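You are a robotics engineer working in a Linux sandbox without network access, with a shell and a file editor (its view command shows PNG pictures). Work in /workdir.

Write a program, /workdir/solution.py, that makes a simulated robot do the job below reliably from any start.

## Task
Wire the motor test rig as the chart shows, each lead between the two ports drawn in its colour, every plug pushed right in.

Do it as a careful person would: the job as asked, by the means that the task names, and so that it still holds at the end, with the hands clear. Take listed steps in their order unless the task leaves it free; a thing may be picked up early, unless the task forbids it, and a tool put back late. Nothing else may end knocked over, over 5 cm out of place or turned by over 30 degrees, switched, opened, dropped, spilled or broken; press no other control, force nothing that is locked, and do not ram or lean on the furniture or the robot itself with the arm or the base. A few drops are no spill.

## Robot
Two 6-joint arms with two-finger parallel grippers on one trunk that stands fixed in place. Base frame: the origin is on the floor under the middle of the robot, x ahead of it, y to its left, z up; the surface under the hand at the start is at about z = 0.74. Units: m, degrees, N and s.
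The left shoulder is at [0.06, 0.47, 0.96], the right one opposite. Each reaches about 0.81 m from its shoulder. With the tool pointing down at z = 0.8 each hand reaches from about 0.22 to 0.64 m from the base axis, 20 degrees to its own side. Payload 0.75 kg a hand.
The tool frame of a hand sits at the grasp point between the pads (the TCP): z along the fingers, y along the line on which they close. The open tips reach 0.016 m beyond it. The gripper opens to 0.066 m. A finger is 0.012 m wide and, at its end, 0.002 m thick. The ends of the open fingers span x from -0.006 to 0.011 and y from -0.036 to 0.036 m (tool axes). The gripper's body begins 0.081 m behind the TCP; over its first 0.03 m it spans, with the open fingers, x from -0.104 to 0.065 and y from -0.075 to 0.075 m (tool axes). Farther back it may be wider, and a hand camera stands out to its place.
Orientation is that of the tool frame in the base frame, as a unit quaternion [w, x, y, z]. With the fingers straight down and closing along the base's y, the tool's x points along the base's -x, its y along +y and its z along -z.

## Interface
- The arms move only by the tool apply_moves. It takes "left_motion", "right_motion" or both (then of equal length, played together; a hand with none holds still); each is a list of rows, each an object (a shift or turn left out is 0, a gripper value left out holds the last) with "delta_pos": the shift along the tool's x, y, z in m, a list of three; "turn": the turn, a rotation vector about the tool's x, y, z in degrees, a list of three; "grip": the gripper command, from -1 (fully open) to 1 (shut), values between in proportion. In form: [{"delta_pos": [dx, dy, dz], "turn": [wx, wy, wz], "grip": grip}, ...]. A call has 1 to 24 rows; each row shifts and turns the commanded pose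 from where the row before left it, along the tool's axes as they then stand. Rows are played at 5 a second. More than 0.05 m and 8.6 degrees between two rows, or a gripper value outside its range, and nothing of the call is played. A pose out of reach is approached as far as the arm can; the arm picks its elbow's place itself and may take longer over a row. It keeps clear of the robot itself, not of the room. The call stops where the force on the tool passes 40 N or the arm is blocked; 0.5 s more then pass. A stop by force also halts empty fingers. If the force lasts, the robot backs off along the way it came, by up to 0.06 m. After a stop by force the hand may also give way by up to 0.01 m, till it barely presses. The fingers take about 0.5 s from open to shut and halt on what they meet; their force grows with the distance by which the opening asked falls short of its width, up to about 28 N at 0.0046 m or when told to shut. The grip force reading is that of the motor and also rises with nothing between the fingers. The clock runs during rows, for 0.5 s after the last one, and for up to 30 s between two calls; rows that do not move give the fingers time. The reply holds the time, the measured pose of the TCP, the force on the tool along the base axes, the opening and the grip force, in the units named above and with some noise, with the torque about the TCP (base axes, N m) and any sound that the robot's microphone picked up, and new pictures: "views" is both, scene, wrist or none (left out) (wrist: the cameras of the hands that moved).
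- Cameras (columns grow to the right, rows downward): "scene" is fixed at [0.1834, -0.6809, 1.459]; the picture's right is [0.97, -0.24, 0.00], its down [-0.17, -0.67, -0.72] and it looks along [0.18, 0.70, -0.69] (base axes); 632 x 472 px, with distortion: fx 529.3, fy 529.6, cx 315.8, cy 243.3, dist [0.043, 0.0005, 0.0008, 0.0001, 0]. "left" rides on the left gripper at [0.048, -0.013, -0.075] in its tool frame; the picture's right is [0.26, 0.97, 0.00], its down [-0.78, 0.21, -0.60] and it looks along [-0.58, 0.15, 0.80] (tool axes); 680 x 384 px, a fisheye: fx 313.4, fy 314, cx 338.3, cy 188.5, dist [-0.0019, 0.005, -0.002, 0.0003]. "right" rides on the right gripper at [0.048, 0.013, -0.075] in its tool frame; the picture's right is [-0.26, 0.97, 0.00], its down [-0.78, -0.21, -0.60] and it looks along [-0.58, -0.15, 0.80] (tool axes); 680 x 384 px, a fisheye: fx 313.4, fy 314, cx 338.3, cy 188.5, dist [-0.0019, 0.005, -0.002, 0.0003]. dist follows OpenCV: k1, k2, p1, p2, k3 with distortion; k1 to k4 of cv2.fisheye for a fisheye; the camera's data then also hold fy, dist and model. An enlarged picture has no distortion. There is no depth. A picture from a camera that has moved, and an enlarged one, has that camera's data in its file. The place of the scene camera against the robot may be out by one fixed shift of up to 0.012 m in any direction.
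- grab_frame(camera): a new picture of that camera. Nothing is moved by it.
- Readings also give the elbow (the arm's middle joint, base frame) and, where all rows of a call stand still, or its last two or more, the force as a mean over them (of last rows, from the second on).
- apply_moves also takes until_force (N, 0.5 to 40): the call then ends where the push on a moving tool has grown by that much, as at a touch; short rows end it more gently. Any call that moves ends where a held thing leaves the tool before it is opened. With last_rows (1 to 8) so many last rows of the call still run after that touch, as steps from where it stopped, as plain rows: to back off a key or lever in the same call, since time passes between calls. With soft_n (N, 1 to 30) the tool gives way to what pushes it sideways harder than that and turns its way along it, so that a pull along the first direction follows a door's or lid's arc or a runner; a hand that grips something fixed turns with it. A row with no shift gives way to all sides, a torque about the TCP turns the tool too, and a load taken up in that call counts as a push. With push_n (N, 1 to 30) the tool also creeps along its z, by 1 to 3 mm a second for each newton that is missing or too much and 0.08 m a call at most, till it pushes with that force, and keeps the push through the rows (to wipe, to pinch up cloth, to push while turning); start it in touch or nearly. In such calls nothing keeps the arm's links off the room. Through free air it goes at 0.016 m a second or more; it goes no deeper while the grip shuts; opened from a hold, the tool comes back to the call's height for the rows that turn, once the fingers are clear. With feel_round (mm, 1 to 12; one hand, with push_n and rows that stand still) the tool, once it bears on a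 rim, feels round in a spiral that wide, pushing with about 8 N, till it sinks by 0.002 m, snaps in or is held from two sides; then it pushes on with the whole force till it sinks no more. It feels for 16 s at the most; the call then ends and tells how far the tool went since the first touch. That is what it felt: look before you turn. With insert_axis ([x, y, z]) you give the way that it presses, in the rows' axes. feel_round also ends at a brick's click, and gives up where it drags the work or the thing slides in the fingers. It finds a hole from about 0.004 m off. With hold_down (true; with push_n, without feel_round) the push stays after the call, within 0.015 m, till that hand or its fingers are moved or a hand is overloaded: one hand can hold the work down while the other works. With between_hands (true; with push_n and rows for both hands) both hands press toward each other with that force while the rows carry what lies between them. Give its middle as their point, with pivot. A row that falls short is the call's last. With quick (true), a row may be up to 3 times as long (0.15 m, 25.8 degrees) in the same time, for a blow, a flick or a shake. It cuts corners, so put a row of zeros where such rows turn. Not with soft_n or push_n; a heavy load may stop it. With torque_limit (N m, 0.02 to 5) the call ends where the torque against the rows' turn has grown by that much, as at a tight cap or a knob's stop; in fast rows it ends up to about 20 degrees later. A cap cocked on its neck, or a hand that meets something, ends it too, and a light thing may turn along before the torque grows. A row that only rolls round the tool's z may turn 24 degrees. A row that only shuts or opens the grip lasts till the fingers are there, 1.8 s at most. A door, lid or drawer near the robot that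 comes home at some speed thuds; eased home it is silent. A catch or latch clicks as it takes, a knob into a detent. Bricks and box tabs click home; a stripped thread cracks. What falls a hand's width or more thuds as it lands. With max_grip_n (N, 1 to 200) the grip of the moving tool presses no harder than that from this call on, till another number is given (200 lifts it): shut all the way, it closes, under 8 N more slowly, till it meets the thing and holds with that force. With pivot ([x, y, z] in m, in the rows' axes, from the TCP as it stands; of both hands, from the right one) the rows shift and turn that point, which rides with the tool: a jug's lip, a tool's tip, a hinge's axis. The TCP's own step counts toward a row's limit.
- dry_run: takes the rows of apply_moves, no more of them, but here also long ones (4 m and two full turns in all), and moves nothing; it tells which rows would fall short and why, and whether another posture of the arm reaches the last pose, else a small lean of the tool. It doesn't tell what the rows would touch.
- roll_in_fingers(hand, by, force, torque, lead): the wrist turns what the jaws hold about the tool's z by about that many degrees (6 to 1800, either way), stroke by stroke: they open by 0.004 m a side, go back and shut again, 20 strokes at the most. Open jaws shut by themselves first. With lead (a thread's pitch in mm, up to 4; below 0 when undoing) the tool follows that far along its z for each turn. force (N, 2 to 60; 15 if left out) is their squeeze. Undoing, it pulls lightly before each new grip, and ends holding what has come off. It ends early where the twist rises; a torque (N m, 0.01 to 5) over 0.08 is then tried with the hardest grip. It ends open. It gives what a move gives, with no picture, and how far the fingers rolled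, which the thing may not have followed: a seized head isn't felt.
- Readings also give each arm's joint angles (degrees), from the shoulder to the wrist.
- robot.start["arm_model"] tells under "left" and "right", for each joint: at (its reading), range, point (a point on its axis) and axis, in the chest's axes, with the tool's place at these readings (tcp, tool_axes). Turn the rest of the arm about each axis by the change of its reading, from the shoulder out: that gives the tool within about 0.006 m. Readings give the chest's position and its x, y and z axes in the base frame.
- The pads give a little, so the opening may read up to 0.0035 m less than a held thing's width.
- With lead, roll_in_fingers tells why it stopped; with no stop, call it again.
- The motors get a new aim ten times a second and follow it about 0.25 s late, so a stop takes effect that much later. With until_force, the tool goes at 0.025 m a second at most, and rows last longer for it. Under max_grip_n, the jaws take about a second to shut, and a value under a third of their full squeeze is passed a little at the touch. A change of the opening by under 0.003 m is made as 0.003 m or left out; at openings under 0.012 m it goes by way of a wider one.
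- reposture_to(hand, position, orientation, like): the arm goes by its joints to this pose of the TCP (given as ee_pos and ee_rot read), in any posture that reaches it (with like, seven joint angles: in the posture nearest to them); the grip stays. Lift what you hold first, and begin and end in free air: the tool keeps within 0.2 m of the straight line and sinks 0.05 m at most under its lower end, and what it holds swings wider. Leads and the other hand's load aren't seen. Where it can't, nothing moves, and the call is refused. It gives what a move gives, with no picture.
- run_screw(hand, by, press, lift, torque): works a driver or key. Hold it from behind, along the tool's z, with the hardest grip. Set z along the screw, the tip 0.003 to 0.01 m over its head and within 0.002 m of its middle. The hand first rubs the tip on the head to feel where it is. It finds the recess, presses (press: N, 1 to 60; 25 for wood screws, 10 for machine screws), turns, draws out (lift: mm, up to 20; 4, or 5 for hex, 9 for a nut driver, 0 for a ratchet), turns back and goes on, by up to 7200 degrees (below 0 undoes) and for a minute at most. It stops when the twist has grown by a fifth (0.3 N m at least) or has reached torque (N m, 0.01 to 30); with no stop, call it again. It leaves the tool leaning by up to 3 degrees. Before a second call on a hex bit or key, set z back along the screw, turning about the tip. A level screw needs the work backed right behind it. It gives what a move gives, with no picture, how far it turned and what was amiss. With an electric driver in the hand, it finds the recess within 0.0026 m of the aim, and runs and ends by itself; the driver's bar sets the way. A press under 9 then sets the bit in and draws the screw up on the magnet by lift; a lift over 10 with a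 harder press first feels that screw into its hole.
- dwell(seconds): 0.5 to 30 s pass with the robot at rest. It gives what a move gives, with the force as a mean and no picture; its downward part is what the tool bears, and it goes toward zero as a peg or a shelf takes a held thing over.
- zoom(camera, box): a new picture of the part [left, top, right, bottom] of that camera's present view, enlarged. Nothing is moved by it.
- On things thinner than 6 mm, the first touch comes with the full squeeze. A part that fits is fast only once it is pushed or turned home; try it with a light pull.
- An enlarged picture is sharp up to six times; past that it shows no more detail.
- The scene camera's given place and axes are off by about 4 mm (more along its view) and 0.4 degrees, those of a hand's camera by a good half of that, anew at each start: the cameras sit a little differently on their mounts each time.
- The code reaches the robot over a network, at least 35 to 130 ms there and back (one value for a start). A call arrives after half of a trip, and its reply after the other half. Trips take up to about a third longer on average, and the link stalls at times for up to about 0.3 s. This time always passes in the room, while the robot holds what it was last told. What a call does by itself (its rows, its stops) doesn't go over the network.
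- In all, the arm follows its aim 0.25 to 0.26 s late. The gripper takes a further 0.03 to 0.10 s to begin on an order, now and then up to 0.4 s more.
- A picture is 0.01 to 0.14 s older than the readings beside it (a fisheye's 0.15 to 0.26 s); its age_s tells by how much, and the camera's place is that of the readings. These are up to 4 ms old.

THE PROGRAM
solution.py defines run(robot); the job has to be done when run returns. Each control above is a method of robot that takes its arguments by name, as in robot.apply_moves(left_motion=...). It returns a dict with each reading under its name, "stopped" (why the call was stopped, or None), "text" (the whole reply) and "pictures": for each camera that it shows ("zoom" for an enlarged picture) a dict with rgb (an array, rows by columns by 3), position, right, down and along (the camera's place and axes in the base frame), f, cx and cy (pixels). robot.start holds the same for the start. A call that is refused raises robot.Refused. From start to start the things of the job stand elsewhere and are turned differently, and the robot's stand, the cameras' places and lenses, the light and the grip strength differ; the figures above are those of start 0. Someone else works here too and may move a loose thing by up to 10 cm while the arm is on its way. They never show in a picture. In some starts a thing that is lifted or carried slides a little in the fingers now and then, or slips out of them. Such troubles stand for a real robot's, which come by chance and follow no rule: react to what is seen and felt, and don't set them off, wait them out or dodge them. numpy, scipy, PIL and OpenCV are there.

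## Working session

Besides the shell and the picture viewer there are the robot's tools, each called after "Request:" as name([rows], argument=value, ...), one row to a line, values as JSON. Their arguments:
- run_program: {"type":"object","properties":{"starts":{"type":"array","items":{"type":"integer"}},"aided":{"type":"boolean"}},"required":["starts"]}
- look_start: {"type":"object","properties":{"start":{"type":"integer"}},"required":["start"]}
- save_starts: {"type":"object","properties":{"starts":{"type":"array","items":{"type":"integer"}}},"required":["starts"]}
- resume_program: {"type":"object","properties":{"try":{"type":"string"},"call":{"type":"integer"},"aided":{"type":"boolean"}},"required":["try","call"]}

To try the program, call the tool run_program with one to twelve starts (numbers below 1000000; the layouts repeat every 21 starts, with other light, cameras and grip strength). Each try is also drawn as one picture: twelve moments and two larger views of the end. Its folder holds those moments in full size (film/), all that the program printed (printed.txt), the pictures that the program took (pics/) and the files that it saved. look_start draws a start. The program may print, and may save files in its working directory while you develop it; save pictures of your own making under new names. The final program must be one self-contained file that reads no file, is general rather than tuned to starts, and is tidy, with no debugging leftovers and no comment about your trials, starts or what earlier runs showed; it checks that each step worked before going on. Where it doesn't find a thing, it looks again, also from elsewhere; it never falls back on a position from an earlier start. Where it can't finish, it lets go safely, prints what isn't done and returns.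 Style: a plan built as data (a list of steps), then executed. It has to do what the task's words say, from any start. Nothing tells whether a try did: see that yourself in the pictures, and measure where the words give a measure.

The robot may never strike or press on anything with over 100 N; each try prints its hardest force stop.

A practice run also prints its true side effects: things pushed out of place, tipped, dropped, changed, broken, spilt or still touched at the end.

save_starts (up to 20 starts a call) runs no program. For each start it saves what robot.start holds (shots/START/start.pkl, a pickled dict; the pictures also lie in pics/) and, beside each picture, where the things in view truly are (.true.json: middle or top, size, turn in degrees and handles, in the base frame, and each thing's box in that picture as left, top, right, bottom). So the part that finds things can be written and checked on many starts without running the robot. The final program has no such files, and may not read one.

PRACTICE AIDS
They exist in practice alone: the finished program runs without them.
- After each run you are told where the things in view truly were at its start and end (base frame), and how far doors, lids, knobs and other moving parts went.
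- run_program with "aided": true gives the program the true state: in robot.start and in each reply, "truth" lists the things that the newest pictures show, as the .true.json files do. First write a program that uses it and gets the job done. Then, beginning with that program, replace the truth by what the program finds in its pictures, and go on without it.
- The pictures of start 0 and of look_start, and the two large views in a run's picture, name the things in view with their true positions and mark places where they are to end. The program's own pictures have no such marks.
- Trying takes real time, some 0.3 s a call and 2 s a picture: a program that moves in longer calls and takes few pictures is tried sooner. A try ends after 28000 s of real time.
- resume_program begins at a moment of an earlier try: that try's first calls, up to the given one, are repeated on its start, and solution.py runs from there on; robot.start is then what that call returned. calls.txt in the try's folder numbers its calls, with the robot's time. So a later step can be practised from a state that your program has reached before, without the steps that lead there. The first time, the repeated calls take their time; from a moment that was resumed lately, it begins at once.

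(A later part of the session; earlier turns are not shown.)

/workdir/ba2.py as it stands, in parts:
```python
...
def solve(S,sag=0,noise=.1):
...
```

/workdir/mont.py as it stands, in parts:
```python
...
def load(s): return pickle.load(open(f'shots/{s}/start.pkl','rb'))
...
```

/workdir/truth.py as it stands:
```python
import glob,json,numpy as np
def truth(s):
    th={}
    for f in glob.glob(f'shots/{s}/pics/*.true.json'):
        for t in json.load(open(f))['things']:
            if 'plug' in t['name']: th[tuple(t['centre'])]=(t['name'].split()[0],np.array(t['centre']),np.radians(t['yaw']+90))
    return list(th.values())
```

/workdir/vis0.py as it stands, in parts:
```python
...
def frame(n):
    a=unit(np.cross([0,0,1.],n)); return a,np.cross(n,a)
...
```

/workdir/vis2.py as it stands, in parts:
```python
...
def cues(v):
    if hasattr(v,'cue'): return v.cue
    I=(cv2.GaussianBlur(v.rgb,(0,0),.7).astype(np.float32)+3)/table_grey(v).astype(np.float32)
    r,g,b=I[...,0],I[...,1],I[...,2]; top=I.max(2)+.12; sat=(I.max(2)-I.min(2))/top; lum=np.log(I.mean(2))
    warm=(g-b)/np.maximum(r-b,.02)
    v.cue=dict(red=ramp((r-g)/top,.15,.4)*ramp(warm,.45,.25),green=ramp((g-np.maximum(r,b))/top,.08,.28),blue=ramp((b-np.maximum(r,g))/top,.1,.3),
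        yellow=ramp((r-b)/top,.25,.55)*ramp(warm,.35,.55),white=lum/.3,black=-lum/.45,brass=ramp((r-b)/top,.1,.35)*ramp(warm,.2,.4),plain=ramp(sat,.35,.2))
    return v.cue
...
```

View /workdir/v/a.png

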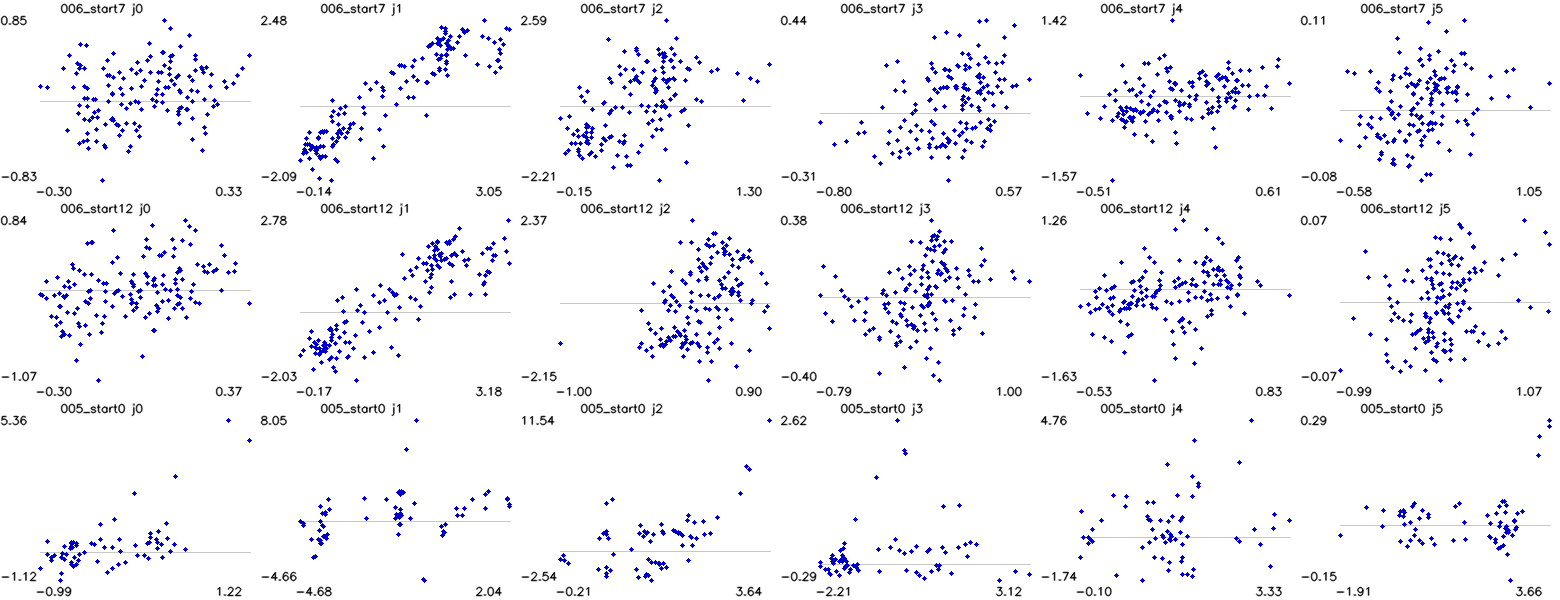

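```bash
mkdir -p /workdir/src; cd /workdir; grep -h -o "[^.]*commanded pose[^.]*\." runs/*/printed.txt runs/*/calls.txt 2>/dev/null | sort | uniq -c | head -5
cat > src/a_base.py <<'EOF'
"""Wire the motor test rig as its chart shows.

The hand cameras do all the seeing. The rings round the ports serve as landmarks, from
which the rig's place and the arms' joint errors are estimated together. Each plug is
found by its colour and outline, gripped by its body, measured in the fingers, lined up
with its port by sight and pushed home. Lengths are in m, angles in radians unless a
name or comment says degrees; a pose is a 4 x 4 matrix.
"""
import itertools
from dataclasses import dataclass

import cv2
import numpy as np

X, Y, Z = np.eye(3)
TABLE = 0.74
COLOURS = ("red", "black", "white", "yellow", "green", "blue")

# The ports from left to right: name, distance to the right of the controller's middle,
# colour of the box.
PORTS = (
    ("SUPPLY +", -0.293, "white"), ("SUPPLY -", -0.253, "white"), ("THROTTLE OUT", -0.158, "yellow"),
    ("CONTROLLER +", -0.0825, "blue"), ("CONTROLLER -", -0.0495, "blue"), ("CONTROLLER IN", -0.0165, "blue"),
    ("CONTROLLER A", 0.0165, "blue"), ("CONTROLLER B", 0.0495, "blue"), ("CONTROLLER C", 0.0825, "blue"),
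    ("MOTOR U", 0.165, "dark"), ("MOTOR V", 0.198, "dark"), ("MOTOR W", 0.231, "dark"),
)
PORT_ACROSS = np.array([port[1] for port in PORTS])
PORT_HEIGHT = TABLE + 0.045
RING_RADIUS = 0.008

# A plug's frame sits in the middle of its body, with x along the pin.
BODY_HALF_LENGTH = 0.014
BODY_HALF_WIDTH = 0.006
BODY_ROUNDING = 0.002
SLEEVE_LENGTH = 0.010

# Outline of a fingertip (tool frame, from the inner face of the +y finger): up the front
# edge, across the end, and up the outer rear edge.
FINGER_EDGES = np.array([
    [[-0.0161, 0.004, -0.024], [-0.0017, 0.0, 0.0158]],
    [[-0.0017, 0.0, 0.0158], [0.008, 0.0, 0.016]],
    [[0.008, 0.002, 0.016], [0.013, 0.013, -0.009]],
])
FULL_OPENING = 0.066


class Setback(Exception):
    """A step did not work; it may be tried again."""


# ---------------------------------------------------------------- geometry

def unit(v):
    return v / np.linalg.norm(v, axis=-1, keepdims=True)


def ramp(x, zero, one):
    return np.clip((x - zero) / (one - zero), 0, 1)


def rotation(vector):
    return cv2.Rodrigues(np.asarray(vector, float))[0]


def rotation_vector(matrix):
    axis = 0.5 * np.array([matrix[2, 1] - matrix[1, 2], matrix[0, 2] - matrix[2, 0], matrix[1, 0] - matrix[0, 1]])
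    sine, cosine = np.linalg.norm(axis), (np.trace(matrix) - 1) / 2
    if cosine < -0.99:
        return cv2.Rodrigues(np.ascontiguousarray(matrix))[0].ravel()
    return axis * np.arctan2(sine, cosine) / max(sine, 1e-15)


def about(axis, degrees):
    return rotation(axis * np.radians(degrees))


def pose(position=(0, 0, 0), axes=np.eye(3)):
    result = np.eye(4)
    result[:3, :3], result[:3, 3] = axes, position
    return result


def pose_from_reading(position, quaternion):
    sine = np.linalg.norm(quaternion[1:])
    angle = 2 * np.arctan2(sine, quaternion[0])
    return pose(position, rotation(np.array(quaternion[1:]) * angle / max(sine, 1e-15)))


def inverse(frame):
    return pose(-frame[:3, :3].T @ frame[:3, 3], frame[:3, :3].T)


def placed(frame, points):
    return np.asarray(points) @ frame[:3, :3].T + frame[:3, 3]


def shifted(frame, shift):
    return pose(frame[:3, 3] + shift, frame[:3, :3])


def difference(target, frame):
    """Shift and turn (base axes) that take a frame to the target."""
    return np.r_[target[:3, 3] - frame[:3, 3], rotation_vector(target[:3, :3] @ frame[:3, :3].T)]


def nudged(frame, step):
    return pose(frame[:3, 3] + step[:3], rotation(step[3:]) @ frame[:3, :3])


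def distance(a, b):
    return np.linalg.norm(a[:3, 3] - b[:3, 3])


def leaning(pitch):
    """Tool axes with the fingers down, leaning towards +x by so many degrees."""
    return about(Y, -pitch) @ np.diag([-1.0, 1.0, -1.0])


def grid(first, second, reach_first, reach_second, step):
    a, b = np.meshgrid(np.arange(-reach_first, reach_first + 1e-9, step),
                       np.arange(-reach_second, reach_second + 1e-9, step))
    return a.reshape(-1, 1) * first + b.reshape(-1, 1) * second


def outline(eye, corners, radius, step):
    """Silhouette of a rounded convex solid: points on it and their outward normals."""
    ahead = unit(corners.mean(0) - eye)
    side = unit(np.cross(ahead, [0.3, 0.5, 0.1]))
    flat = (corners - eye) @ np.c_[side, np.cross(ahead, side)] / ((corners - eye) @ ahead)[:, None]
    hull = corners[cv2.convexHull(flat.astype(np.float32) * 1000, returnPoints=False)[:, 0]]
    following = np.roll(hull, -1, 0)
    sight = unit(hull - eye)
    normals = unit(np.cross(following - eye, hull - eye))
    before = np.roll(normals, 1, 0)
    round_corner = np.cross(sight, before)
    lengths = np.linalg.norm(np.cross(following - hull, sight), axis=1)
    bends = np.arccos(np.clip((normals * before).sum(1), -1, 1))
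    points, outward = [], []
    for i in range(len(hull)):
        count = round(lengths[i] / step)
        t = (np.arange(count)[:, None] + 0.5) / max(count, 1)
        points.append(hull[i] + t * (following[i] - hull[i]))
        outward.append(np.tile(normals[i], (count, 1)))
        count = round(1.5 * bends[i] * radius / step)
        t = (np.arange(count)[:, None] + 0.5) / max(count, 1) * bends[i]
        points.append(np.tile(hull[i], (count, 1)))
        outward.append(before[i] * np.cos(t) + round_corner[i] * np.sin(t))
    outward = np.concatenate(outward)
    return np.concatenate(points) + outward * radius, outward


def robust_solution(rows, offsets, weights, scale, prior, prior_offset):
    """Least squares that gives little weight to offsets more than `scale` off the fit."""
    solution = np.zeros(rows.shape[1])
    for widen in (4, 2, 1, 1, 1, 1):
        kept = weights / (1 + ((offsets - rows @ solution) / (scale * widen)) ** 2) ** 2
        information = rows.T @ (rows * kept[:, None])
        solution = np.linalg.solve(information + prior, rows.T @ (kept * offsets) + prior @ prior_offset)
    return solution, information


EOF
cat > src/b_view.py <<'EOF'
# ---------------------------------------------------------------- pictures

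class View:
    """A picture of a hand camera, with the pose and opening of the hand that took it."""

    def __init__(self, picture, tool, mount, opening):
        self.rgb = picture["rgb"]
        self.focal = np.array([picture["f"], picture.get("fy", picture["f"])])
        self.middle = np.array([picture["cx"], picture["cy"]])
        self.lens = np.array(picture["dist"]) if picture.get("model") == "fisheye" else None
        self.mount, self.opening = mount, opening
        self.set_tool(tool)
        self.smooth = cv2.GaussianBlur(self.rgb.astype(np.float32), (0, 0), 0.8)
        self.lab = cv2.cvtColor(self.smooth / 255, cv2.COLOR_RGB2Lab)
        self.cues = {}

    def set_tool(self, tool):
        self.tool = tool
        camera = tool @ self.mount
        self.eye, self.axes = camera[:3, 3], camera[:3, :3]

    def project(self, points):
        local = (np.asarray(points) - self.eye) @ self.axes
        if self.lens is None:
            flat = local[..., :2] / np.maximum(local[..., 2:], 1e-3)
        else:
            radius = np.hypot(local[..., 0], local[..., 1]) + 1e-12
            angle = np.arctan2(radius, local[..., 2])
            bent = angle * np.polyval(np.r_[self.lens[::-1], 1], angle ** 2)
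            flat = local[..., :2] * (bent / radius)[..., None]
        return flat * self.focal + self.middle

    def sample(self, points, image):
        pixels = self.project(points).astype(np.float32)
        count = pixels.size // 2
        table = np.zeros((count // 1024 + 1, 1024, 2), np.float32)
        table.reshape(-1, 2)[:count] = pixels.reshape(-1, 2)
        values = cv2.remap(image, table, None, cv2.INTER_LINEAR, borderMode=cv2.BORDER_REPLICATE)
        return values.reshape((-1,) + image.shape[2:])[:count].reshape(pixels.shape[:-1] + image.shape[2:])

    def pixel_size(self, point):
        return np.linalg.norm(point - self.eye) / self.focal[0]

    def finger_edges(self):
        """For each finger: its edges and the outward normals of the planes of sight through them."""
        for side in (1, -1):
            edges = placed(self.tool, (FINGER_EDGES + Y * self.opening / 2) * [1, side, 1])
            normals = unit(np.cross(edges[:, 0] - self.eye, edges[:, 1] - self.eye))
            within = (edges[0, 0] + edges[2, 1]) / 2 - self.eye
            yield edges, -normals * np.sign(normals @ within)[:, None]

    def shows(self, points, margin=0.006):
        """Which points lie in the picture and clear of the fingers by that angle."""
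        pixels, sight = self.project(points), unit(points - self.eye)
        seen = (pixels > 3).all(-1) & (pixels < np.array(self.rgb.shape[1::-1]) - 4).all(-1)
        seen &= sight @ self.axes[:, 2] > 0.5
        for _, normals in self.finger_edges():
            seen &= (sight @ normals.T).max(-1) > margin
        return seen

    def table_colour(self):
        spots = grid(X, Y, 0.12, 0.2, 0.004) + [self.tool[0, 3] - 0.03, self.tool[1, 3], TABLE]
        colours = self.sample(spots[self.shows(spots, 0.03)], self.smooth) + 3
        colours = colours[colours.min(1) > 0.62 * colours.max(1)]
        if len(colours) < 20:
            return np.full(3, 160.0)
        light = colours.sum(1)
        return np.median(colours[light >= 0.6 * np.percentile(light, 85)], 0)

    def cue(self, name):
        """An image that is about 1 higher on things of that colour than on the table."""
        if not self.cues:
            relative = (self.smooth + 3) / self.table_colour().astype(np.float32)
            r, g, b = cv2.split(relative)
            top = np.maximum(np.maximum(r, g), b)
            light, scale = np.log((r + g + b) / 3), top + 0.08
            warmth = (g - b) / np.maximum(r - b, 0.02)
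            self.cues = {
                "red": ramp((r - g) / scale, 0.15, 0.4) * ramp(warmth, 0.45, 0.25),
                "yellow": ramp((np.minimum(r, g) - b) / scale, 0.08, 0.28) * ramp(warmth, 0.4, 0.6),
                "green": ramp((g - np.maximum(r, b)) / scale, 0.08, 0.28),
                "blue": ramp((b - r) / scale, 0.15, 0.45) * ramp((b - g) / scale, 0.0, 0.15),
                "white": light / 0.3,
                "black": -light / 0.5,
                "brass": ramp((r - b) / scale, 0.1, 0.35) * ramp(warmth, 0.2, 0.4),
                "plain": ramp((top - np.minimum(np.minimum(r, g), b)) / scale, 0.4, 0.22),
            }
        return self.cues[name]

    def edge_offsets(self, points, normals, span, contrast=None):
        """How far along each normal the sharpest edge lies, and its step in colour.

        `contrast(inside, outside)` rates from 0 to 1 how well a pair of places suits the edge sought.
        """
        pixel = self.pixel_size(points.mean(0))
        step = max(span / 20, 0.5 * pixel)
        count = int(span / step) + 3
        places = points[:, None] + normals[:, None] * (np.arange(-count, count + 1) * step)[:, None]
        colours = self.sample(places, self.lab) * [1, 1.5, 1.5]
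        slope = np.linalg.norm(colours[:, 2:] - colours[:, :-2], axis=-1)
        rated = slope
        if contrast:
            apart = normals[:, None] * max(2 * pixel, 1.5 * step)
            rated = slope * contrast(places[:, 1:-1] - apart, places[:, 1:-1] + apart)
        row = np.arange(len(points))
        best = rated[:, 2:-2].argmax(1) + 2
        strength = rated[row, best] * max(1, pixel / step)
        best += np.stack([slope[row, best + k] for k in (-1, 0, 1)]).argmax(0) - 1
        low, peak, high = (slope[row, best + k] for k in (-1, 0, 1))
        fraction = np.clip(0.5 * (low - high) / np.minimum(low - 2 * peak + high, -1e-6), -1, 1)
        return (best + 1 - count + fraction) * step, strength


def camera_offset(view):
    """Where the camera truly sits against the open fingers: a shift in the tool frame, or None."""
    nominal, shade = view.mount, -np.log(view.lab[..., 0] + 5)
    shift = np.zeros(3)

    def darker_inside(inside, outside):
        return ramp(view.sample(inside, shade) - view.sample(outside, shade), 0, 0.4)

    for span in (0.007, 0.005, 0.003, 0.0015, 0.001):
        t = np.linspace(0.12, 0.88, 14)[:, None]
        lines = [(a + t * (b - a), np.tile(normal, (len(t), 1)))
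                 for edges, normals in view.finger_edges() for (a, b), normal in zip(edges, normals)]
        points, normals = map(np.concatenate, zip(*lines))
        offsets, _ = view.edge_offsets(points, normals, span, darker_inside)
        rows = -normals @ view.tool[:3, :3]
        change, _ = robust_solution(rows, offsets, np.ones(len(rows)), span / 3, np.eye(3) * 0.01, -shift)
        shift += change
        view.mount = shifted(nominal, shift)
        view.set_tool(view.tool)
    return shift if np.mean(np.abs(offsets - rows @ change) < 0.0005) > 0.75 else None


# ---------------------------------------------------------------- plugs

@dataclass
class Sighting:
    pose: np.ndarray
    score: float
    time: int = 0


def pin_size(colour):
    """Length and radius of the pin; the signal lead has a smaller one."""
    return (0.014, 0.00175) if colour == "white" else (0.016, 0.002)


def pin_tip(colour):
    return X * (BODY_HALF_LENGTH + pin_size(colour)[0])


def plug_solids(eye, plug, colour, step):
    """Silhouettes of the body, pin, sleeve and start of the cord."""
    length, radius = pin_size(colour)
    half = np.array([BODY_HALF_LENGTH, BODY_HALF_WIDTH, BODY_HALF_WIDTH]) - BODY_ROUNDING
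    turn = np.linspace(0, 2 * np.pi, 12, endpoint=False)
    circle, rear = np.c_[0 * turn, np.cos(turn), np.sin(turn)], -X * BODY_HALF_LENGTH
    solids = (
        (np.array(list(itertools.product((-1, 1), repeat=3))) * half, BODY_ROUNDING),
        (np.array([-rear, -rear + X * (length - radius)]), radius),
        (np.r_[rear + 0.0043 * circle, rear - X * SLEEVE_LENGTH + 0.0027 * circle], 0.0),
        (np.array([rear, rear - X * 0.025]), 0.0022),
    )
    return [outline(eye, placed(plug, corners), rounding, step) for corners, rounding in solids]


def clear_of(eye, solids, points, margin):
    clear = np.ones(points.shape[:-1], bool)
    for _, normals in solids:
        clear &= ((points - eye) @ normals.T).max(-1) > margin
    return clear


def plug_outline(view, plug, colour, step=0.0008):
    """The visible outline of a plug: points, normals and the part (0 body, 1 pin, 2 sleeve)."""
    solids = plug_solids(view.eye, plug, colour, step)
    parts = []
    for i, (points, normals) in enumerate(solids[:3]):
        kept = clear_of(view.eye, solids[:i] + solids[i + 1:], points, 0.0005) & view.shows(points)
        parts.append((points[kept], normals[kept], np.full(kept.sum(), i)))
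    return map(np.concatenate, zip(*parts))


def fit_plug(view, colour, guess, spread, spans=(0.0025, 0.002, 0.0015, 0.001, 0.0007)):
    """Fit the plug's outline to the edges in the picture.

    `spread` is how far it may be from the guess, along and about its own axes. The score is
    the share of the outline that has an edge.
    """
    own_axes = np.kron(np.eye(2), guess[:3, :3])
    pixel = view.pixel_size(guess[:3, 3])
    prior = own_axes @ np.diag((max(0.0004, 2 * pixel) / np.array(spread)) ** 2) @ own_axes.T
    plug = guess
    for span in spans:
        span = max(span, 2.5 * pixel)
        points, normals, part = plug_outline(view, plug, colour)
        if len(points) < 25:
            return Sighting(plug, 0.0)

        def contrast(inside, outside):
            body, pin = (view.sample(inside, view.cue(name)) - view.sample(outside, view.cue(name))
                         for name in (colour, "brass"))
            if colour in ("white", "black"):
                body = 2 * np.maximum(body, -0.25 * body)
            return ramp(np.where(part[:, None] == 1, pin, body), -0.1, 0.5)

        offsets, strength = view.edge_offsets(points, normals, span, contrast)
        weights = ramp(strength, 0.5, 4) * np.where(part == 2, 0.4, 1)
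        rows = np.c_[normals, np.cross(points - plug[:3, 3], normals)]
        step, _ = robust_solution(rows, offsets, weights, span / 3, prior, difference(guess, plug))
        plug = nudged(plug, step)
    matched = (np.abs(offsets - rows @ step) < max(0.0003, pixel)) & (strength > 1.5)
    return Sighting(plug, matched.mean())


def plug_spots(view, colour, centre, reach):
    """Places on the table where a patch of the colour is about as wide as a plug."""
    count = round(2 * reach / 0.001) + 1
    spots = (grid(X, Y, reach, reach, 0.001) + [centre[0], centre[1], TABLE + BODY_HALF_WIDTH]).reshape(count, count, 3)
    seen = view.shows(spots, 0.015) & (unit(spots - view.eye)[..., 2] < -0.35)
    cue = np.where(seen, view.sample(spots, view.cue(colour)), -1).astype(np.float32)
    if colour in ("white", "black"):
        cue[~seen] = 9
        disc = cv2.getStructuringElement(cv2.MORPH_ELLIPSE, (35, 35))
        cue = cv2.morphologyEx(cue, cv2.MORPH_TOPHAT, disc) * view.sample(spots, view.cue("plain"))
    found = []
    for level in (0.4, 0.8):
        depth = cv2.distanceTransform(((cue > level) & seen).astype(np.uint8), cv2.DIST_L2, 5)
        depth = cv2.GaussianBlur(depth, (0, 0), 3)
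        for i, j in np.argwhere((depth == cv2.dilate(depth, np.ones((13, 13)))) & (depth > 2.3) & (depth < 13)):
            if all(np.linalg.norm(spots[i, j] - other) > 0.008 for other in found):
                found.append(spots[i, j])
    return found


def match_plug(view, colour, spot, headings, shifts):
    """The best of these headings and shifts for a plug that lies flat near the spot."""
    sight = spot - view.eye
    smear = sight * [1, 1, 0] / abs(sight[2]) * (BODY_HALF_WIDTH - 0.001)
    along, across = np.array([-0.009, -0.003, 0.003, 0.009]), np.array([-0.0048, 0.0048])
    sides = [(np.c_[along, 0 * along + s * BODY_HALF_WIDTH], s * Y) for s in (1, -1)]
    sides += [(np.c_[0 * across + s * BODY_HALF_LENGTH, across], s * X) for s in (1, -1)]
    best = Sighting(None, -1.0)
    for heading in headings:
        axes = about(Z, heading)

        def mean(points, name):
            return view.sample(spot + shifts[:, None] + points, view.cue(name)).mean(1)

        def on_axis(*positions):
            return np.outer(positions, axes[:, 0])

        steps = []
        for edge, normal in sides:
            normal = axes @ normal
            edge = edge @ axes[:, :2].T + smear * np.sign(smear @ normal)
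            steps.append(np.clip(mean(edge - 0.0025 * normal, colour) - mean(edge + 0.0025 * normal, colour), -1, 1))
        fill = mean(on_axis(-0.01, -0.005, 0, 0.005, 0.01), "plain" if colour in ("white", "black") else colour)
        pin = mean(on_axis(0.021, 0.024, 0.026), "brass") - mean(on_axis(0.034, 0.038), "brass")
        cord = np.clip(mean(on_axis(-0.022, -0.028, -0.034), colour) - mean(on_axis(0.034, 0.038), colour), -1, 1)
        scores = fill * (0.4 * np.mean(steps, 0) + 0.2 * np.minimum(*steps[:2]) + 0.25 * pin + 0.15 * cord)
        if scores.max() > best.score:
            best = Sighting(pose(spot + shifts[scores.argmax()], axes), scores.max())
    return best


def heading_of(frame):
    return np.degrees(np.arctan2(frame[1, 0], frame[0, 0]))


LYING_SPREAD = (0.005, 0.005, 0.003, 0.12, 0.08, 0.2)


def find_plugs(view, colour, spots):
    """The plugs of that colour at these spots, best first."""
    found = []
    for spot in spots:
        rough = match_plug(view, colour, spot, range(0, 360, 15), grid(X, Y, 0.008, 0.008, 0.002))
        if rough.score < 0.25:
            continue
        rough = match_plug(view, colour, rough.pose[:3, 3], heading_of(rough.pose) + np.arange(-9, 10, 3),
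                           grid(X, Y, 0.002, 0.002, 0.001))
        fitted = fit_plug(view, colour, rough.pose, LYING_SPREAD)
        found.append(Sighting(fitted.pose, 0.5 * (fitted.score + rough.score)))
    distinct = []
    for plug in sorted(found, key=lambda plug: -plug.score):
        if all(distance(plug.pose, other.pose) > 0.011 for other in distinct):
            distinct.append(plug)
    return distinct


# ---------------------------------------------------------------- port rings

def ring_candidates(view):
    """Ring-like patches on upright planes ahead: (score, direction, box colour, is it red)."""
    radius = np.hypot(*np.mgrid[-14:15, -14:15])
    bands = [((radius >= a) & (radius <= b)).astype(np.float32) for a, b in ((0, 1.5), (4, 6.6), (9.8, 11.5))]
    y, z = np.meshgrid(np.arange(0.6, -0.45, -0.001), np.arange(0.86, 0.71, -0.001))
    found = []
    for x in (0.44, 0.47, 0.5, 0.535, 0.57, 0.61):
        points = np.stack([0 * y + x, y, z], -1)
        colours = view.sample(points, view.lab)
        hole, ring, panel = (cv2.filter2D(colours, -1, band / band.sum()) for band in bands)
        unevenness = sum(cv2.filter2D((colours ** 2).sum(-1), -1, band / band.sum()) - (mean ** 2).sum(-1)
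                         for band, mean in zip(bands[1:], (ring, panel)))
        holed = np.maximum(ramp((ring - hole)[..., 0] / (ring[..., 0] + 5), 0, 0.15), (panel - ring)[..., 0] > 5)
        score = np.linalg.norm(ring - panel, axis=-1) / np.sqrt(np.maximum(unevenness, 0) + 6) * holed
        score *= view.shows(points) & (unit(points - view.eye)[..., 0] > 0.4)
        for i, j in np.argwhere((score == cv2.dilate(score, np.ones((9, 9)))) & (score > 2.8)):
            light, _, yellowness = panel[i, j]
            box = "blue" if yellowness < -10 else "yellow" if yellowness > 30 else "white" if light > 50 else "dark"
            found.append((score[i, j], unit(points[i, j] - view.eye), box, ring[i, j, 1] > 20))
    distinct = []
    for candidate in sorted(found, key=lambda candidate: -candidate[0]):
        if all(np.linalg.norm(candidate[1] - other[1]) > 0.025 for other in distinct):
            distinct.append(candidate)
    return distinct[:18]


def find_port_row(view):
    """Match the row of ports to the ring-like patches: the ports' places, or None."""
    candidates = ring_candidates(view)
    sight = np.array([candidate[1] for candidate in candidates])
    worth = np.array([[min(score, 5) * (box == port_box) * (red == name.endswith("+")) for name, _, port_box in PORTS]
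                      for score, _, box, red in candidates])
    guesses = [(a, i, b, j, turn) for (a, i), (b, j) in itertools.product(np.argwhere(worth > 0), repeat=2)
               if j > i and sight[a] @ sight[b] < 0.999 for turn in range(-16, 17, 2)]
    if not guesses:
        return None
    a, i, b, j, turn = np.array(guesses).T
    normal = unit(np.cross(sight[a], sight[b]))
    along = np.c_[np.sin(np.radians(turn)), -np.cos(np.radians(turn)), 0 * turn]
    tilt = (along * normal).sum(1)
    along = unit(along - normal * tilt[:, None])
    reach = ((np.cross(sight[b], along) * normal).sum(1) * (PORT_ACROSS[j] - PORT_ACROSS[i])
             / (np.cross(sight[a], sight[b]) * normal).sum(1))
    rows = (sight[a] * reach[:, None])[:, None] + (PORT_ACROSS - PORT_ACROSS[i][:, None])[..., None] * along[:, None]
    rows = rows[(np.abs(tilt) < 0.17) & (reach > 0) & (np.abs(view.eye[2] + rows[:, 5, 2] - PORT_HEIGHT) < 0.05)]
    if not len(rows):
        return None
    miss = np.sqrt(np.maximum((rows ** 2).sum(-1, keepdims=True) - (rows @ sight.T) ** 2, 0))
    support = (worth.T * ramp(miss, 0.005, 0.001)).max(2).sum(1)
    return view.eye + rows[support.argmax()] if support.max() > 22 else None


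def measure_ring(view, centre, axes, search, solids=()):
    """Find a port's ring near that place, on a panel with these axes: centre and covariance, or None."""
    turn = np.linspace(0, 2 * np.pi, 90, endpoint=False)
    spokes = np.outer(np.cos(turn), axes[:, 1]) + np.outer(np.sin(turn), axes[:, 2])
    sight = unit(centre - view.eye)
    pixel = view.pixel_size(centre)
    blur = pixel / max(sight @ axes[:, 0], 0.1)
    if blur > 0.0022:
        return None

    def visible(points):
        return view.shows(points, 0.01) & clear_of(view.eye, solids, points, 0.001)

    shifts = grid(axes[:, 1], axes[:, 2], search, search, 0.0005)
    rim = centre + shifts[:, None] + spokes[::2] * RING_RADIUS
    apart = spokes[::2] * max(0.0007, 1.2 * blur)
    seen = visible(rim)[..., None]
    steps = (view.sample(rim - apart, view.lab) - view.sample(rim + apart, view.lab)) * seen
    mean = steps.sum(1) / np.maximum(seen.sum(1), 1)
    scatter = (((steps - mean[:, None]) * seen) ** 2).sum((1, 2)) / np.maximum(seen.sum((1, 2)), 1)
    score = np.linalg.norm(mean, axis=1) / np.sqrt(scatter + 16) * np.sqrt(seen.mean((1, 2)))
    if score.max() < 0.7:
        return None
    start = centre = centre + shifts[score.argmax()]
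    tint = view.lab @ (unit(mean[score.argmax()]) / np.linalg.norm(mean[score.argmax()])).astype(np.float32)

    def contrast(inside, outside):
        return ramp(view.sample(inside, tint) - view.sample(outside, tint), 0, 0.6)

    for span in (0.0015, 0.001, 0.0007):
        span = max(span, 2 * pixel)
        points = centre + spokes * RING_RADIUS
        seen = visible(points)
        if seen.mean() < 0.3:
            return None
        normals = unit(np.cross(np.cross(axes[:, 0], spokes[seen]), points[seen] - view.eye))
        offsets, strength = view.edge_offsets(points[seen], normals, span, contrast)
        shift, information = robust_solution(normals, offsets, ramp(strength, 0.3, 2), span / 3,
                                             np.eye(3) * (pixel / 0.01) ** 2, start - centre)
        centre = centre + shift
    matched = np.abs(offsets - normals @ shift) < max(0.0002, 0.7 * pixel)
    if matched.mean() < 0.7 or matched.sum() < 25:
        return None
    floor = np.eye(3) * (0.0001 ** 2 + (0.15 * pixel) ** 2)
    floor += np.outer(sight, sight) * (0.008 * np.linalg.norm(centre - view.eye)) ** 2
    return centre, np.linalg.inv(information + 1e-6 * np.eye(3)) * pixel ** 2 + floor


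EOF
```

```text
(no output)
```

```bash
cd /workdir; cat > src/c_arm.py <<'EOF'
# ---------------------------------------------------------------- arms

JOINTS = [0, 1, 3, 4, 5, 6]  # the third joint reading belongs to no joint
JOINT_ERROR = np.radians([1.0, 0.7, 0.9, 2.2, 1.8, 2.2])  # how far a reading is off for good
JOINT_SLACK = np.radians([0.2, 0.06, 0.08, 0.06, 0.09, 0.06])  # and how far from pose to pose


class Arm:
    """One arm. Poses given to it and taken from it are true ones, with its errors allowed for."""

    def __init__(self, robot, name):
        start, model = robot.start, robot.start["arm_model"][name]
        chest = pose(start["chest position"], np.array(start["chest axes"]).T)
        self.robot, self.name, self.side = robot, name, 1 if name == "left" else -1
        self.model_angles = np.radians(model["at"])[JOINTS]
        self.limits = np.radians(model["range"])[JOINTS]
        self.pivots = placed(chest, model["point"])[JOINTS]
        self.hinges = unit(np.array(model["axis"])[JOINTS] @ chest[:3, :3].T)
        u, _, v = np.linalg.svd(chest[:3, :3] @ np.array(model["tool_axes"]).T)
        self.model_tool = pose(placed(chest, model["tcp"]), u @ v)
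        self.error = np.zeros(9)  # of the six joints, then of the tool's place
        self.slack = np.zeros(6)
        self.lag_bias = np.zeros((2, 6))
        self.rising = np.ones(6, bool)
        self.read(start)
        self.command = self.forward(self.angles)[0]
        picture = start["pictures"][name]
        self.given_mount = inverse(self.command) @ self.camera_pose(picture)
        self.mount = self.given_mount
        self.finder = View(picture, self.tool, self.mount, self.opening)

    @staticmethod
    def camera_pose(picture):
        u, _, v = np.linalg.svd(np.array([picture["right"], picture["down"], picture["along"]]).T)
        return pose(picture["position"], u @ v)

    def read(self, reply):
        measured = pose_from_reading(reply[self.name + "_ee_pos"], reply[self.name + "_ee_rot"])
        self.angles = self.solve(measured, np.radians(reply[self.name + "_joint angles"])[JOINTS])
        self.opening = reply[self.name + "_finger_gap"]
        self.force = np.array(reply[self.name + "_contact_force"])

    def forward(self, angles):
        """The tool's pose at these joint angles, and its Jacobian."""
        axes, shift, hinges, pivots = np.eye(3), np.zeros(3), [], []
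        for hinge, pivot, angle in zip(self.hinges, self.pivots, angles - self.model_angles):
            hinges.append(axes @ hinge)
            pivots.append(axes @ pivot + shift)
            axes = axes @ rotation(hinge * angle)
            shift = pivots[-1] - axes @ pivot
        tool = pose(shift, axes) @ self.model_tool
        return tool, np.c_[np.cross(hinges, tool[:3, 3] - pivots), hinges].T

    def solve(self, target, angles):
        """The joint angles next to the given ones that come nearest to the target."""
        for _ in range(30):
            tool, jacobian = self.forward(angles)
            miss = difference(target, tool)
            if np.abs(miss).max() < 1e-5:
                break
            step = np.linalg.solve(jacobian.T @ jacobian + 1e-5 * np.eye(6), jacobian.T @ miss)
            angles = angles + step * min(1, 0.4 / np.abs(step).max())
        return angles

    def true_pose(self, angles):
        return self.forward(angles + self.error[:6] + self.slack)[0] @ pose(self.error[6:])

    @property
    def tool(self):
        return self.true_pose(self.angles)

    def angles_for(self, target, near):
        """The joint readings at which the tool is truly at the target, or None if it is out of reach."""
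        offset = self.error[:6] + self.slack
        angles = self.solve(target @ pose(-self.error[6:]), near + offset) - offset
        within = ((angles > self.limits[:, 0] + 0.05) & (angles < self.limits[:, 1] - 0.05)).all()
        return angles if within and np.abs(difference(target, self.true_pose(angles))).max() < 2e-4 else None

    def wrist_reach(self, target):
        """Distance from the shoulder to the wrist with the tool at the target."""
        wrist = placed(target @ inverse(self.model_tool), self.pivots[4])
        return np.linalg.norm(wrist - self.pivots[1])

    def strain(self, target):
        """How awkward a pose is: 0 is easy, over 1 is best avoided, infinite is out of reach."""
        reach = self.wrist_reach(target)
        if reach > 0.59:
            return np.inf
        radial = target[:3, 3] - self.pivots[1]
        swing = np.arctan2(radial[1], radial[0])
        home = self.model_tool[:3, 3] - self.pivots[1]
        near = self.model_angles.copy()
        near[0] += swing - np.arctan2(home[1], home[0])
        near[5] = near[0] - np.arctan2(-target[1, 0], -target[0, 0])
        angles = self.angles_for(target, near)
        if angles is None:
            return np.inf
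        return (max(0, reach - 0.53) / 0.04) ** 2 + (max(0, 28 - np.degrees(angles[4])) / 14) ** 2

    def lag(self, angles, rising):
        """How far the joints come to rest from their command, by weight and friction."""
        reach = self.wrist_reach(self.forward(angles)[0])
        when_rising = np.radians([-0.13, -0.15 + 0.75 * reach, 0.0, -0.15, -0.2, -0.1]) + self.lag_bias[1]
        when_falling = np.radians([0.13, 0.55 + 3.95 * reach, 0.5, 0.15, 0.33, 0.1]) + self.lag_bias[0]
        return np.where(rising, when_rising, when_falling)

    def path_to(self, targets, step):
        path, start, angles = [], self.tool, self.angles
        for target in targets:
            way = difference(target, start)
            count = int(max(np.linalg.norm(way[:3]), 0.22 * np.linalg.norm(way[3:])) / step) + 1
            for i in range(1, count + 1):
                angles = self.angles_for(nudged(start, way * i / count), angles)
                if angles is None:
                    raise Setback(f"the {self.name} arm cannot reach")
                path.append(angles)
            start = target
        return path

    def move(self, *targets, step=0.025, opening=None, free=True):
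        """Go in straight lines through the targets. `free` says that nothing will be touched."""
        commands, before = [], self.angles
        for angles in self.path_to(targets, step):
            self.rising = np.where(np.abs(angles - before) > 3e-4, angles > before, self.rising)
            commands.append(angles - self.lag(angles, self.rising))
            before = angles
        self.play(commands, opening=opening)
        if free:
            self.lag_bias[self.rising.astype(int), range(6)] += 0.6 * np.clip(self.angles - before, -0.008, 0.008)
            self.lag_bias = np.clip(self.lag_bias, -0.012, 0.012)

    def settle(self, target, tolerance, tries=3, step=0.025, **options):
        """Move to the target, and again while the readings are off it by more than the tolerance."""
        for _ in range(tries):
            self.move(target, step=step, **options)
            if distance(target, self.tool) < tolerance:
                break

    def play(self, commands, opening=None, rest=1, **options):
        """Send joint commands as rows, followed by rows of rest."""
        rows, poses = [], []
        last = self.command
        for angles in commands:
            way, start = difference(self.forward(angles)[0], last), last
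            count = int(max(np.linalg.norm(way[:3]) / 0.047, np.linalg.norm(way[3:]) / 0.14)) + 1
            for i in range(1, count + 1):
                following = nudged(start, way * i / count)
                change = inverse(last) @ following
                rows.append({"delta_pos": change[:3, 3].tolist(),
                             "turn": np.degrees(rotation_vector(change[:3, :3])).tolist()})
                poses.append(following)
                last = following
        rows += [{} for _ in range(rest)]
        poses += [last] * rest
        if opening is not None:
            rows[0]["grip"] = 1 - 2 * opening / FULL_OPENING
        for first in range(0, len(rows), 24):
            reply = self.robot.apply_moves(**{self.name + "_motion": rows[first:first + 24]}, **options)
            self.read(reply)
            self.command = poses[first:first + 24][-1]
            if reply["stopped"] or "commanded pose" in reply["text"]:
                self.command = self.forward(self.angles)[0]
                raise Setback(f"the {self.name} arm was stopped: {reply['stopped'] or 'out of reach'}")

    def grip(self, opening):
        self.play([], opening=opening, rest=3)

    def look(self, point=None, half_width=None):
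        """A picture of this hand's camera: the whole one, or enlarged about a point."""
        if point is None:
            picture = self.robot.grab_frame(camera=self.name)["pictures"][self.name]
        else:
            self.finder.mount = self.mount
            self.finder.set_tool(self.tool)
            size = np.array(self.finder.rgb.shape[1::-1])
            half = min(half_width / self.finder.pixel_size(point), size[1] / 2)
            middle = np.clip(self.finder.project(point), half, size - half)
            box = np.r_[middle - half, middle + half].round().astype(int).tolist()
            picture = self.robot.zoom(camera=self.name, box=box)["pictures"]["zoom"]
        self.angles = self.solve(self.camera_pose(picture) @ inverse(self.given_mount), self.angles)
        return View(picture, self.tool, self.mount, self.opening)


# ---------------------------------------------------------------- the rig as a landmark

class Rig:
    """Kalman filter over the rig's place (x, y, heading) and both arms' errors."""

    def __init__(self, arms):
        self.state = np.r_[0.5, 0.05, 0.0, np.zeros(18)]
        self.covariance = np.diag(np.r_[0.2, 0.3, 0.15, np.tile(np.r_[JOINT_ERROR, [0.0015] * 3], 2)] ** 2)
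        self.share = {arm: slice(3 + 9 * i, 12 + 9 * i) for i, arm in enumerate(arms)}

    @property
    def frame(self):
        """At table height under the controller's middle, with x into the panels."""
        return pose([*self.state[:2], TABLE], rotation(Z * self.state[2]))

    def port(self, index):
        return self.frame @ pose([0, -PORT_ACROSS[index], PORT_HEIGHT - TABLE])

    def ring_rows(self, arm, index):
        """How a port's place, as the arm sees it, changes with the state and the joints' slack."""
        tool, jacobian = arm.forward(arm.angles + arm.error[:6] + arm.slack)
        place = self.port(index)[:3, 3]
        by_joint = -jacobian[:3] - np.cross(jacobian[3:].T, place - tool[:3, 3]).T
        rows = np.zeros((3, len(self.state) + 6))
        rows[:, :3] = np.c_[X, Y, np.cross(Z, place - self.frame[:3, 3])]
        rows[:, self.share[arm]] = np.c_[by_joint, -tool[:3, :3]]
        rows[:, -6:] = by_joint
        return rows

    def covariance_with_slack(self):
        covariance = np.diag(np.r_[0 * self.state, JOINT_SLACK ** 2])
        covariance[:-6, :-6] = self.covariance
        return covariance

    def observe(self, arm, view, ports=range(len(PORTS)), solids=()):
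        """Measure the rings in a new picture and learn from them; returns the ports seen."""
        covariance = self.covariance_with_slack()
        rows = {index: self.ring_rows(arm, index) for index in ports}
        doubt = {index: np.sqrt(np.diag(row @ covariance @ row.T)[1:].max()) for index, row in rows.items()}
        places = [self.port(index)[:3, 3] for index in range(len(PORTS))]
        if min(doubt.values()) > 0.004:
            places = find_port_row(view)
            if places is None:
                return []
            doubt = dict.fromkeys(ports, 0.001)
        rings = {}
        for index in ports:
            if doubt[index] < 0.005 and view.shows(places[index], -0.03):
                ring = measure_ring(view, places[index], self.frame[:3, :3], 0.002 + 2 * doubt[index], solids)
                if ring:
                    to_tool = inverse(view.tool)
                    rings[index] = placed(to_tool, ring[0]), to_tool[:3, :3] @ ring[1] @ view.tool[:3, :3]
        while rings:
            worst = self.learn(arm, rings)
            if worst is None:
                break
            del rings[worst]
        view.set_tool(arm.tool)
        return list(rings)

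    def learn(self, arm, rings):
        """Update the filter, unless a ring does not fit: then only say which it is."""
        before, slack = np.r_[self.state, np.zeros(6)], arm.slack
        prior = np.linalg.inv(self.covariance_with_slack())
        estimate = before
        for _ in range(5):
            self.adopt(arm, estimate)
            information, pull, misfit = prior.copy(), prior @ (before - estimate), {}
            tool = arm.tool
            for index, (centre, covariance) in rings.items():
                rows = self.ring_rows(arm, index)
                weight = np.linalg.inv(tool[:3, :3] @ covariance @ tool[:3, :3].T)
                miss = placed(tool, centre) - self.port(index)[:3, 3]
                information += rows.T @ weight @ rows
                pull += rows.T @ weight @ miss
                misfit[index] = miss @ weight @ miss
            estimate = estimate + np.linalg.solve(information, pull)
        worst = max(misfit, key=misfit.get)
        if misfit[worst] > 25 or (estimate - before) @ prior @ (estimate - before) > 60:
            self.adopt(arm, np.r_[before[:-6], slack])
            return worst
        self.adopt(arm, estimate)
        self.covariance = np.linalg.inv(information)[:-6, :-6]
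        return None

    def adopt(self, arm, estimate):
        self.state, arm.slack = estimate[:-6], estimate[-6:]
        for each, share in self.share.items():
            each.error = self.state[share]


EOF
cat > off.py <<'EOF'
import pickle,sys,time,numpy as np,cv2
cv2.setNumThreads(1)
np.set_printoptions(precision=4,suppress=True,linewidth=200)
import glob
for f in sorted(glob.glob('/workdir/src/[a-d]_*.py')): exec(compile(open(f).read(),f,'exec'))
class Fake:
    def __init__(s,st): s.start=st; s.pic=None
    def grab_frame(s,camera): return {'pictures':{camera:s.pic}}
def draw(view,plugs,S=1):
    im=view.rgb[:,:,::-1].copy()
    for col,p in plugs:
        for u in view.project(next(plug_outline(view,p.pose,col,.0015))): cv2.circle(im,tuple(np.round(u*16).astype(int)),14,(255,0,255),-1,cv2.LINE_AA,4)
    im=im[::-1,::-1].copy()
    for col,p in plugs:
        u=np.array(im.shape[1::-1])-view.project(p.pose[:3,3]); cv2.putText(im,'%s %.2f'%(col[:3],p.score),(int(u[0])-30,int(u[1])),0,.6,(0,255,255),2)
    return im
EOF
cat > t.py <<'EOF'
from off import *
from truth import truth
from plot import grid as G
ims=[]
for s in map(int,sys.argv[1:]):
    st,D=pickle.load(open(f'runs/007_start{s}/data.pkl','rb')); rb=Fake(st); A={h:Arm(rb,h) for h in('right','left')}; rig=Rig(A.values())
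    try:
        for h,g,r,n,z in pickle.load(open(f'runs/008_start{s}/data.pkl','rb'))[1]:
            if g==-1:
                a=A[h]; a.read(r); rb.pic=z; o=camera_offset(a.look()); print(h,o); a.mount=shifted(a.mount,o)
    except FileNotFoundError: pass
    for h,base in(('right',0),('left',21)):
        a=A[h]
        for i in(8,11,20,21,14,16,18,15,17,19,4,6,22,23,24):
            rb.pic=D[i+base][2]; tgt=a.camera_pose(rb.pic)@inverse(a.given_mount); a.angles=a.model_angles.copy(); T=a.forward(a.angles)[0]
            for k in np.linspace(.1,1,10): a.angles=a.solve(nudged(T,difference(tgt,T)*k),a.angles)
            a.slack=np.zeros(6); t=time.time(); v=a.look(); seen=rig.observe(a,v); t1=time.time()-t
            errs=[];P=[];t=time.time()
            if i in(15,17,19,22):
                for col in COLOURS:
                    for p in find_plugs(v,col,[q for q in plug_spots(v,col,v.tool[:3,3],.13) if q[0]<rig.state[0]-.005]):
                        P.append((col,p))
                        T=[(p.pose[:3,3]-(t_[1]-.008*np.array([np.cos(t_[2]),np.sin(t_[2]),0])))*1000 for t_ in truth(s) if t_[0]==col]
                        if T: e=min(T,key=np.linalg.norm); errs.append((col[:3],round(p.score,2),e.round(1).tolist()))
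                if i!=22: ims.append(cv2.resize(draw(v,P),None,fx=.38,fy=.38,interpolation=cv2.INTER_AREA))
            print(h[0],i,seen,np.degrees(a.slack[0]).round(2),'%.1f %.1f'%(t1,time.time()-t),*errs)
    print(rig.state[:3],[np.r_[np.degrees(a.error[:6]),a.error[6:]*1000].round(1) for a in A.values()])
G(ims,6,'v/a.png')
EOF
OMP_NUM_THREADS=1 python3 t.py 0 | sed 's/np.float[0-9]*//g'
```

```text
left [ 0.0004  0.0004 -0.0008]
right [-0.0011  0.0021  0.0004]
r 8 [2, 3, 4, 5, 6, 7, 8, 9, 10, 11] -0.0 0.9 0.0
r 11 [4, 5, 6, 7, 8, 9, 10, 11] -0.03 0.1 0.0
r 20 [3, 4, 5, 6, 7, 8, 10, 11] -0.01 0.2 0.0
r 21 [10, 11] 0.07 0.0 0.0
r 14 [6, 7, 8, 9, 10, 11] -0.01 0.1 0.0
r 16 [3, 4, 7, 8] -0.02 0.1 0.0
r 18 [3, 4, 5, 6, 9, 10] -0.03 0.1 0.0
r 15 [9, 10, 11] -0.04 0.0 0.3 ('whi', (0.42), [37.9, -7.5, 0.5]) ('whi', (0.27), [57.1, -39.7, -0.4]) ('whi', (0.21), [18.9, -18.9, -0.2])
r 17 [7, 8] -0.0 0.0 0.4 ('bla', (0.29), [49.1, -209.7, -1.3]) ('whi', (0.34), [38.0, 18.4, 0.5]) ('whi', (0.27), [39.6, 34.0, 0.6]) ('whi', (0.26), [-4.2, 33.1, -0.2])
r 19 [3, 4, 5, 6] -0.05 0.1 0.2 ('whi', (0.33), [3.5, 150.7, -0.3])
r 4 [11] 0.03 0.0 0.0
r 6 [6, 7, 8, 9] 0.02 0.1 0.0
r 22 [] 0.0 0.0 0.6 ('bla', (0.42), [19.0, -268.6, 0.6]) ('bla', (0.3), [-8.9, -264.0, 0.7]) ('bla', (0.26), [29.6, -408.0, 0.2]) ('whi', (0.9), [0.1, 9.5, -1.1]) ('whi', (0.35), [-26.4, -251.2, -0.8]) ('whi', (0.26), [-8.7, -129.9, 0.0]) ('whi', (0.2), [-18.2, -209.8, -0.5]) ('blu', (0.93), [-0.6, 8.2, -0.4])
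r 23 [11] 0.09 0.0 0.0
r 24 [5, 6, 7, 8, 9, 10, 11] -0.0 0.1 0.0
l 8 [0, 1, 2, 3, 4, 5, 6, 7, 8, 9] -0.07 1.0 0.0
l 11 [0, 1, 2, 3, 4, 5] -0.08 0.1 0.0
l 20 [0, 1, 2, 3, 4, 5, 6] 0.09 0.1 0.0
l 21 [0, 1, 2] -0.13 0.1 0.0
l 14 [0, 1, 3] -0.01 0.0 0.0
l 16 [2, 5, 6, 7] 0.02 0.1 0.0
l 18 [1, 4, 5, 6] 0.08 0.1 0.0
l 15 [0, 1] 0.01 0.0 0.3 ('whi', (0.35), [44.1, 362.8, 0.2]) ('whi', (0.31), [26.7, 379.9, -1.2]) ('whi', (0.29), [38.4, 398.8, 0.3]) ('whi', (0.13), [4.0, 452.2, 0.1])
l 17 [2] 0.0 0.0 0.3 ('whi', (0.3), [44.6, 287.4, 0.3]) ('whi', (0.24), [43.0, 368.6, -0.4]) ('whi', (0.21), [2.4, 324.1, -0.2])
l 19 [4, 5, 6] 0.08 0.1 0.3 ('whi', (0.33), [41.2, 145.4, 0.6]) ('whi', (0.16), [7.2, 189.7, 0.6])
l 4 [0] 0.01 0.0 0.0
l 6 [2, 3] -0.0 0.1 0.0
l 22 [0] 0.04 0.0 0.4 ('red', (0.88), [-1.0, 3.5, -2.0]) ('whi', (0.34), [-17.6, 513.7, -0.5]) ('whi', (0.25), [-35.6, 418.4, 1.0])
l 23 [0] -0.2 0.0 0.0
l 24 [0, 1, 3, 4] 0.06 0.1 0.0
[ 0.484  -0.0251  0.0043] [array([-1. , -0.2, -0.4,  3.1,  0.1,  1.6,  2.3, -0.7,  2. ]), array([-1.5, -0.5,  0.4,  2.2,  0.9, -0.2,  0.1,  0.7,  1.7])]
```

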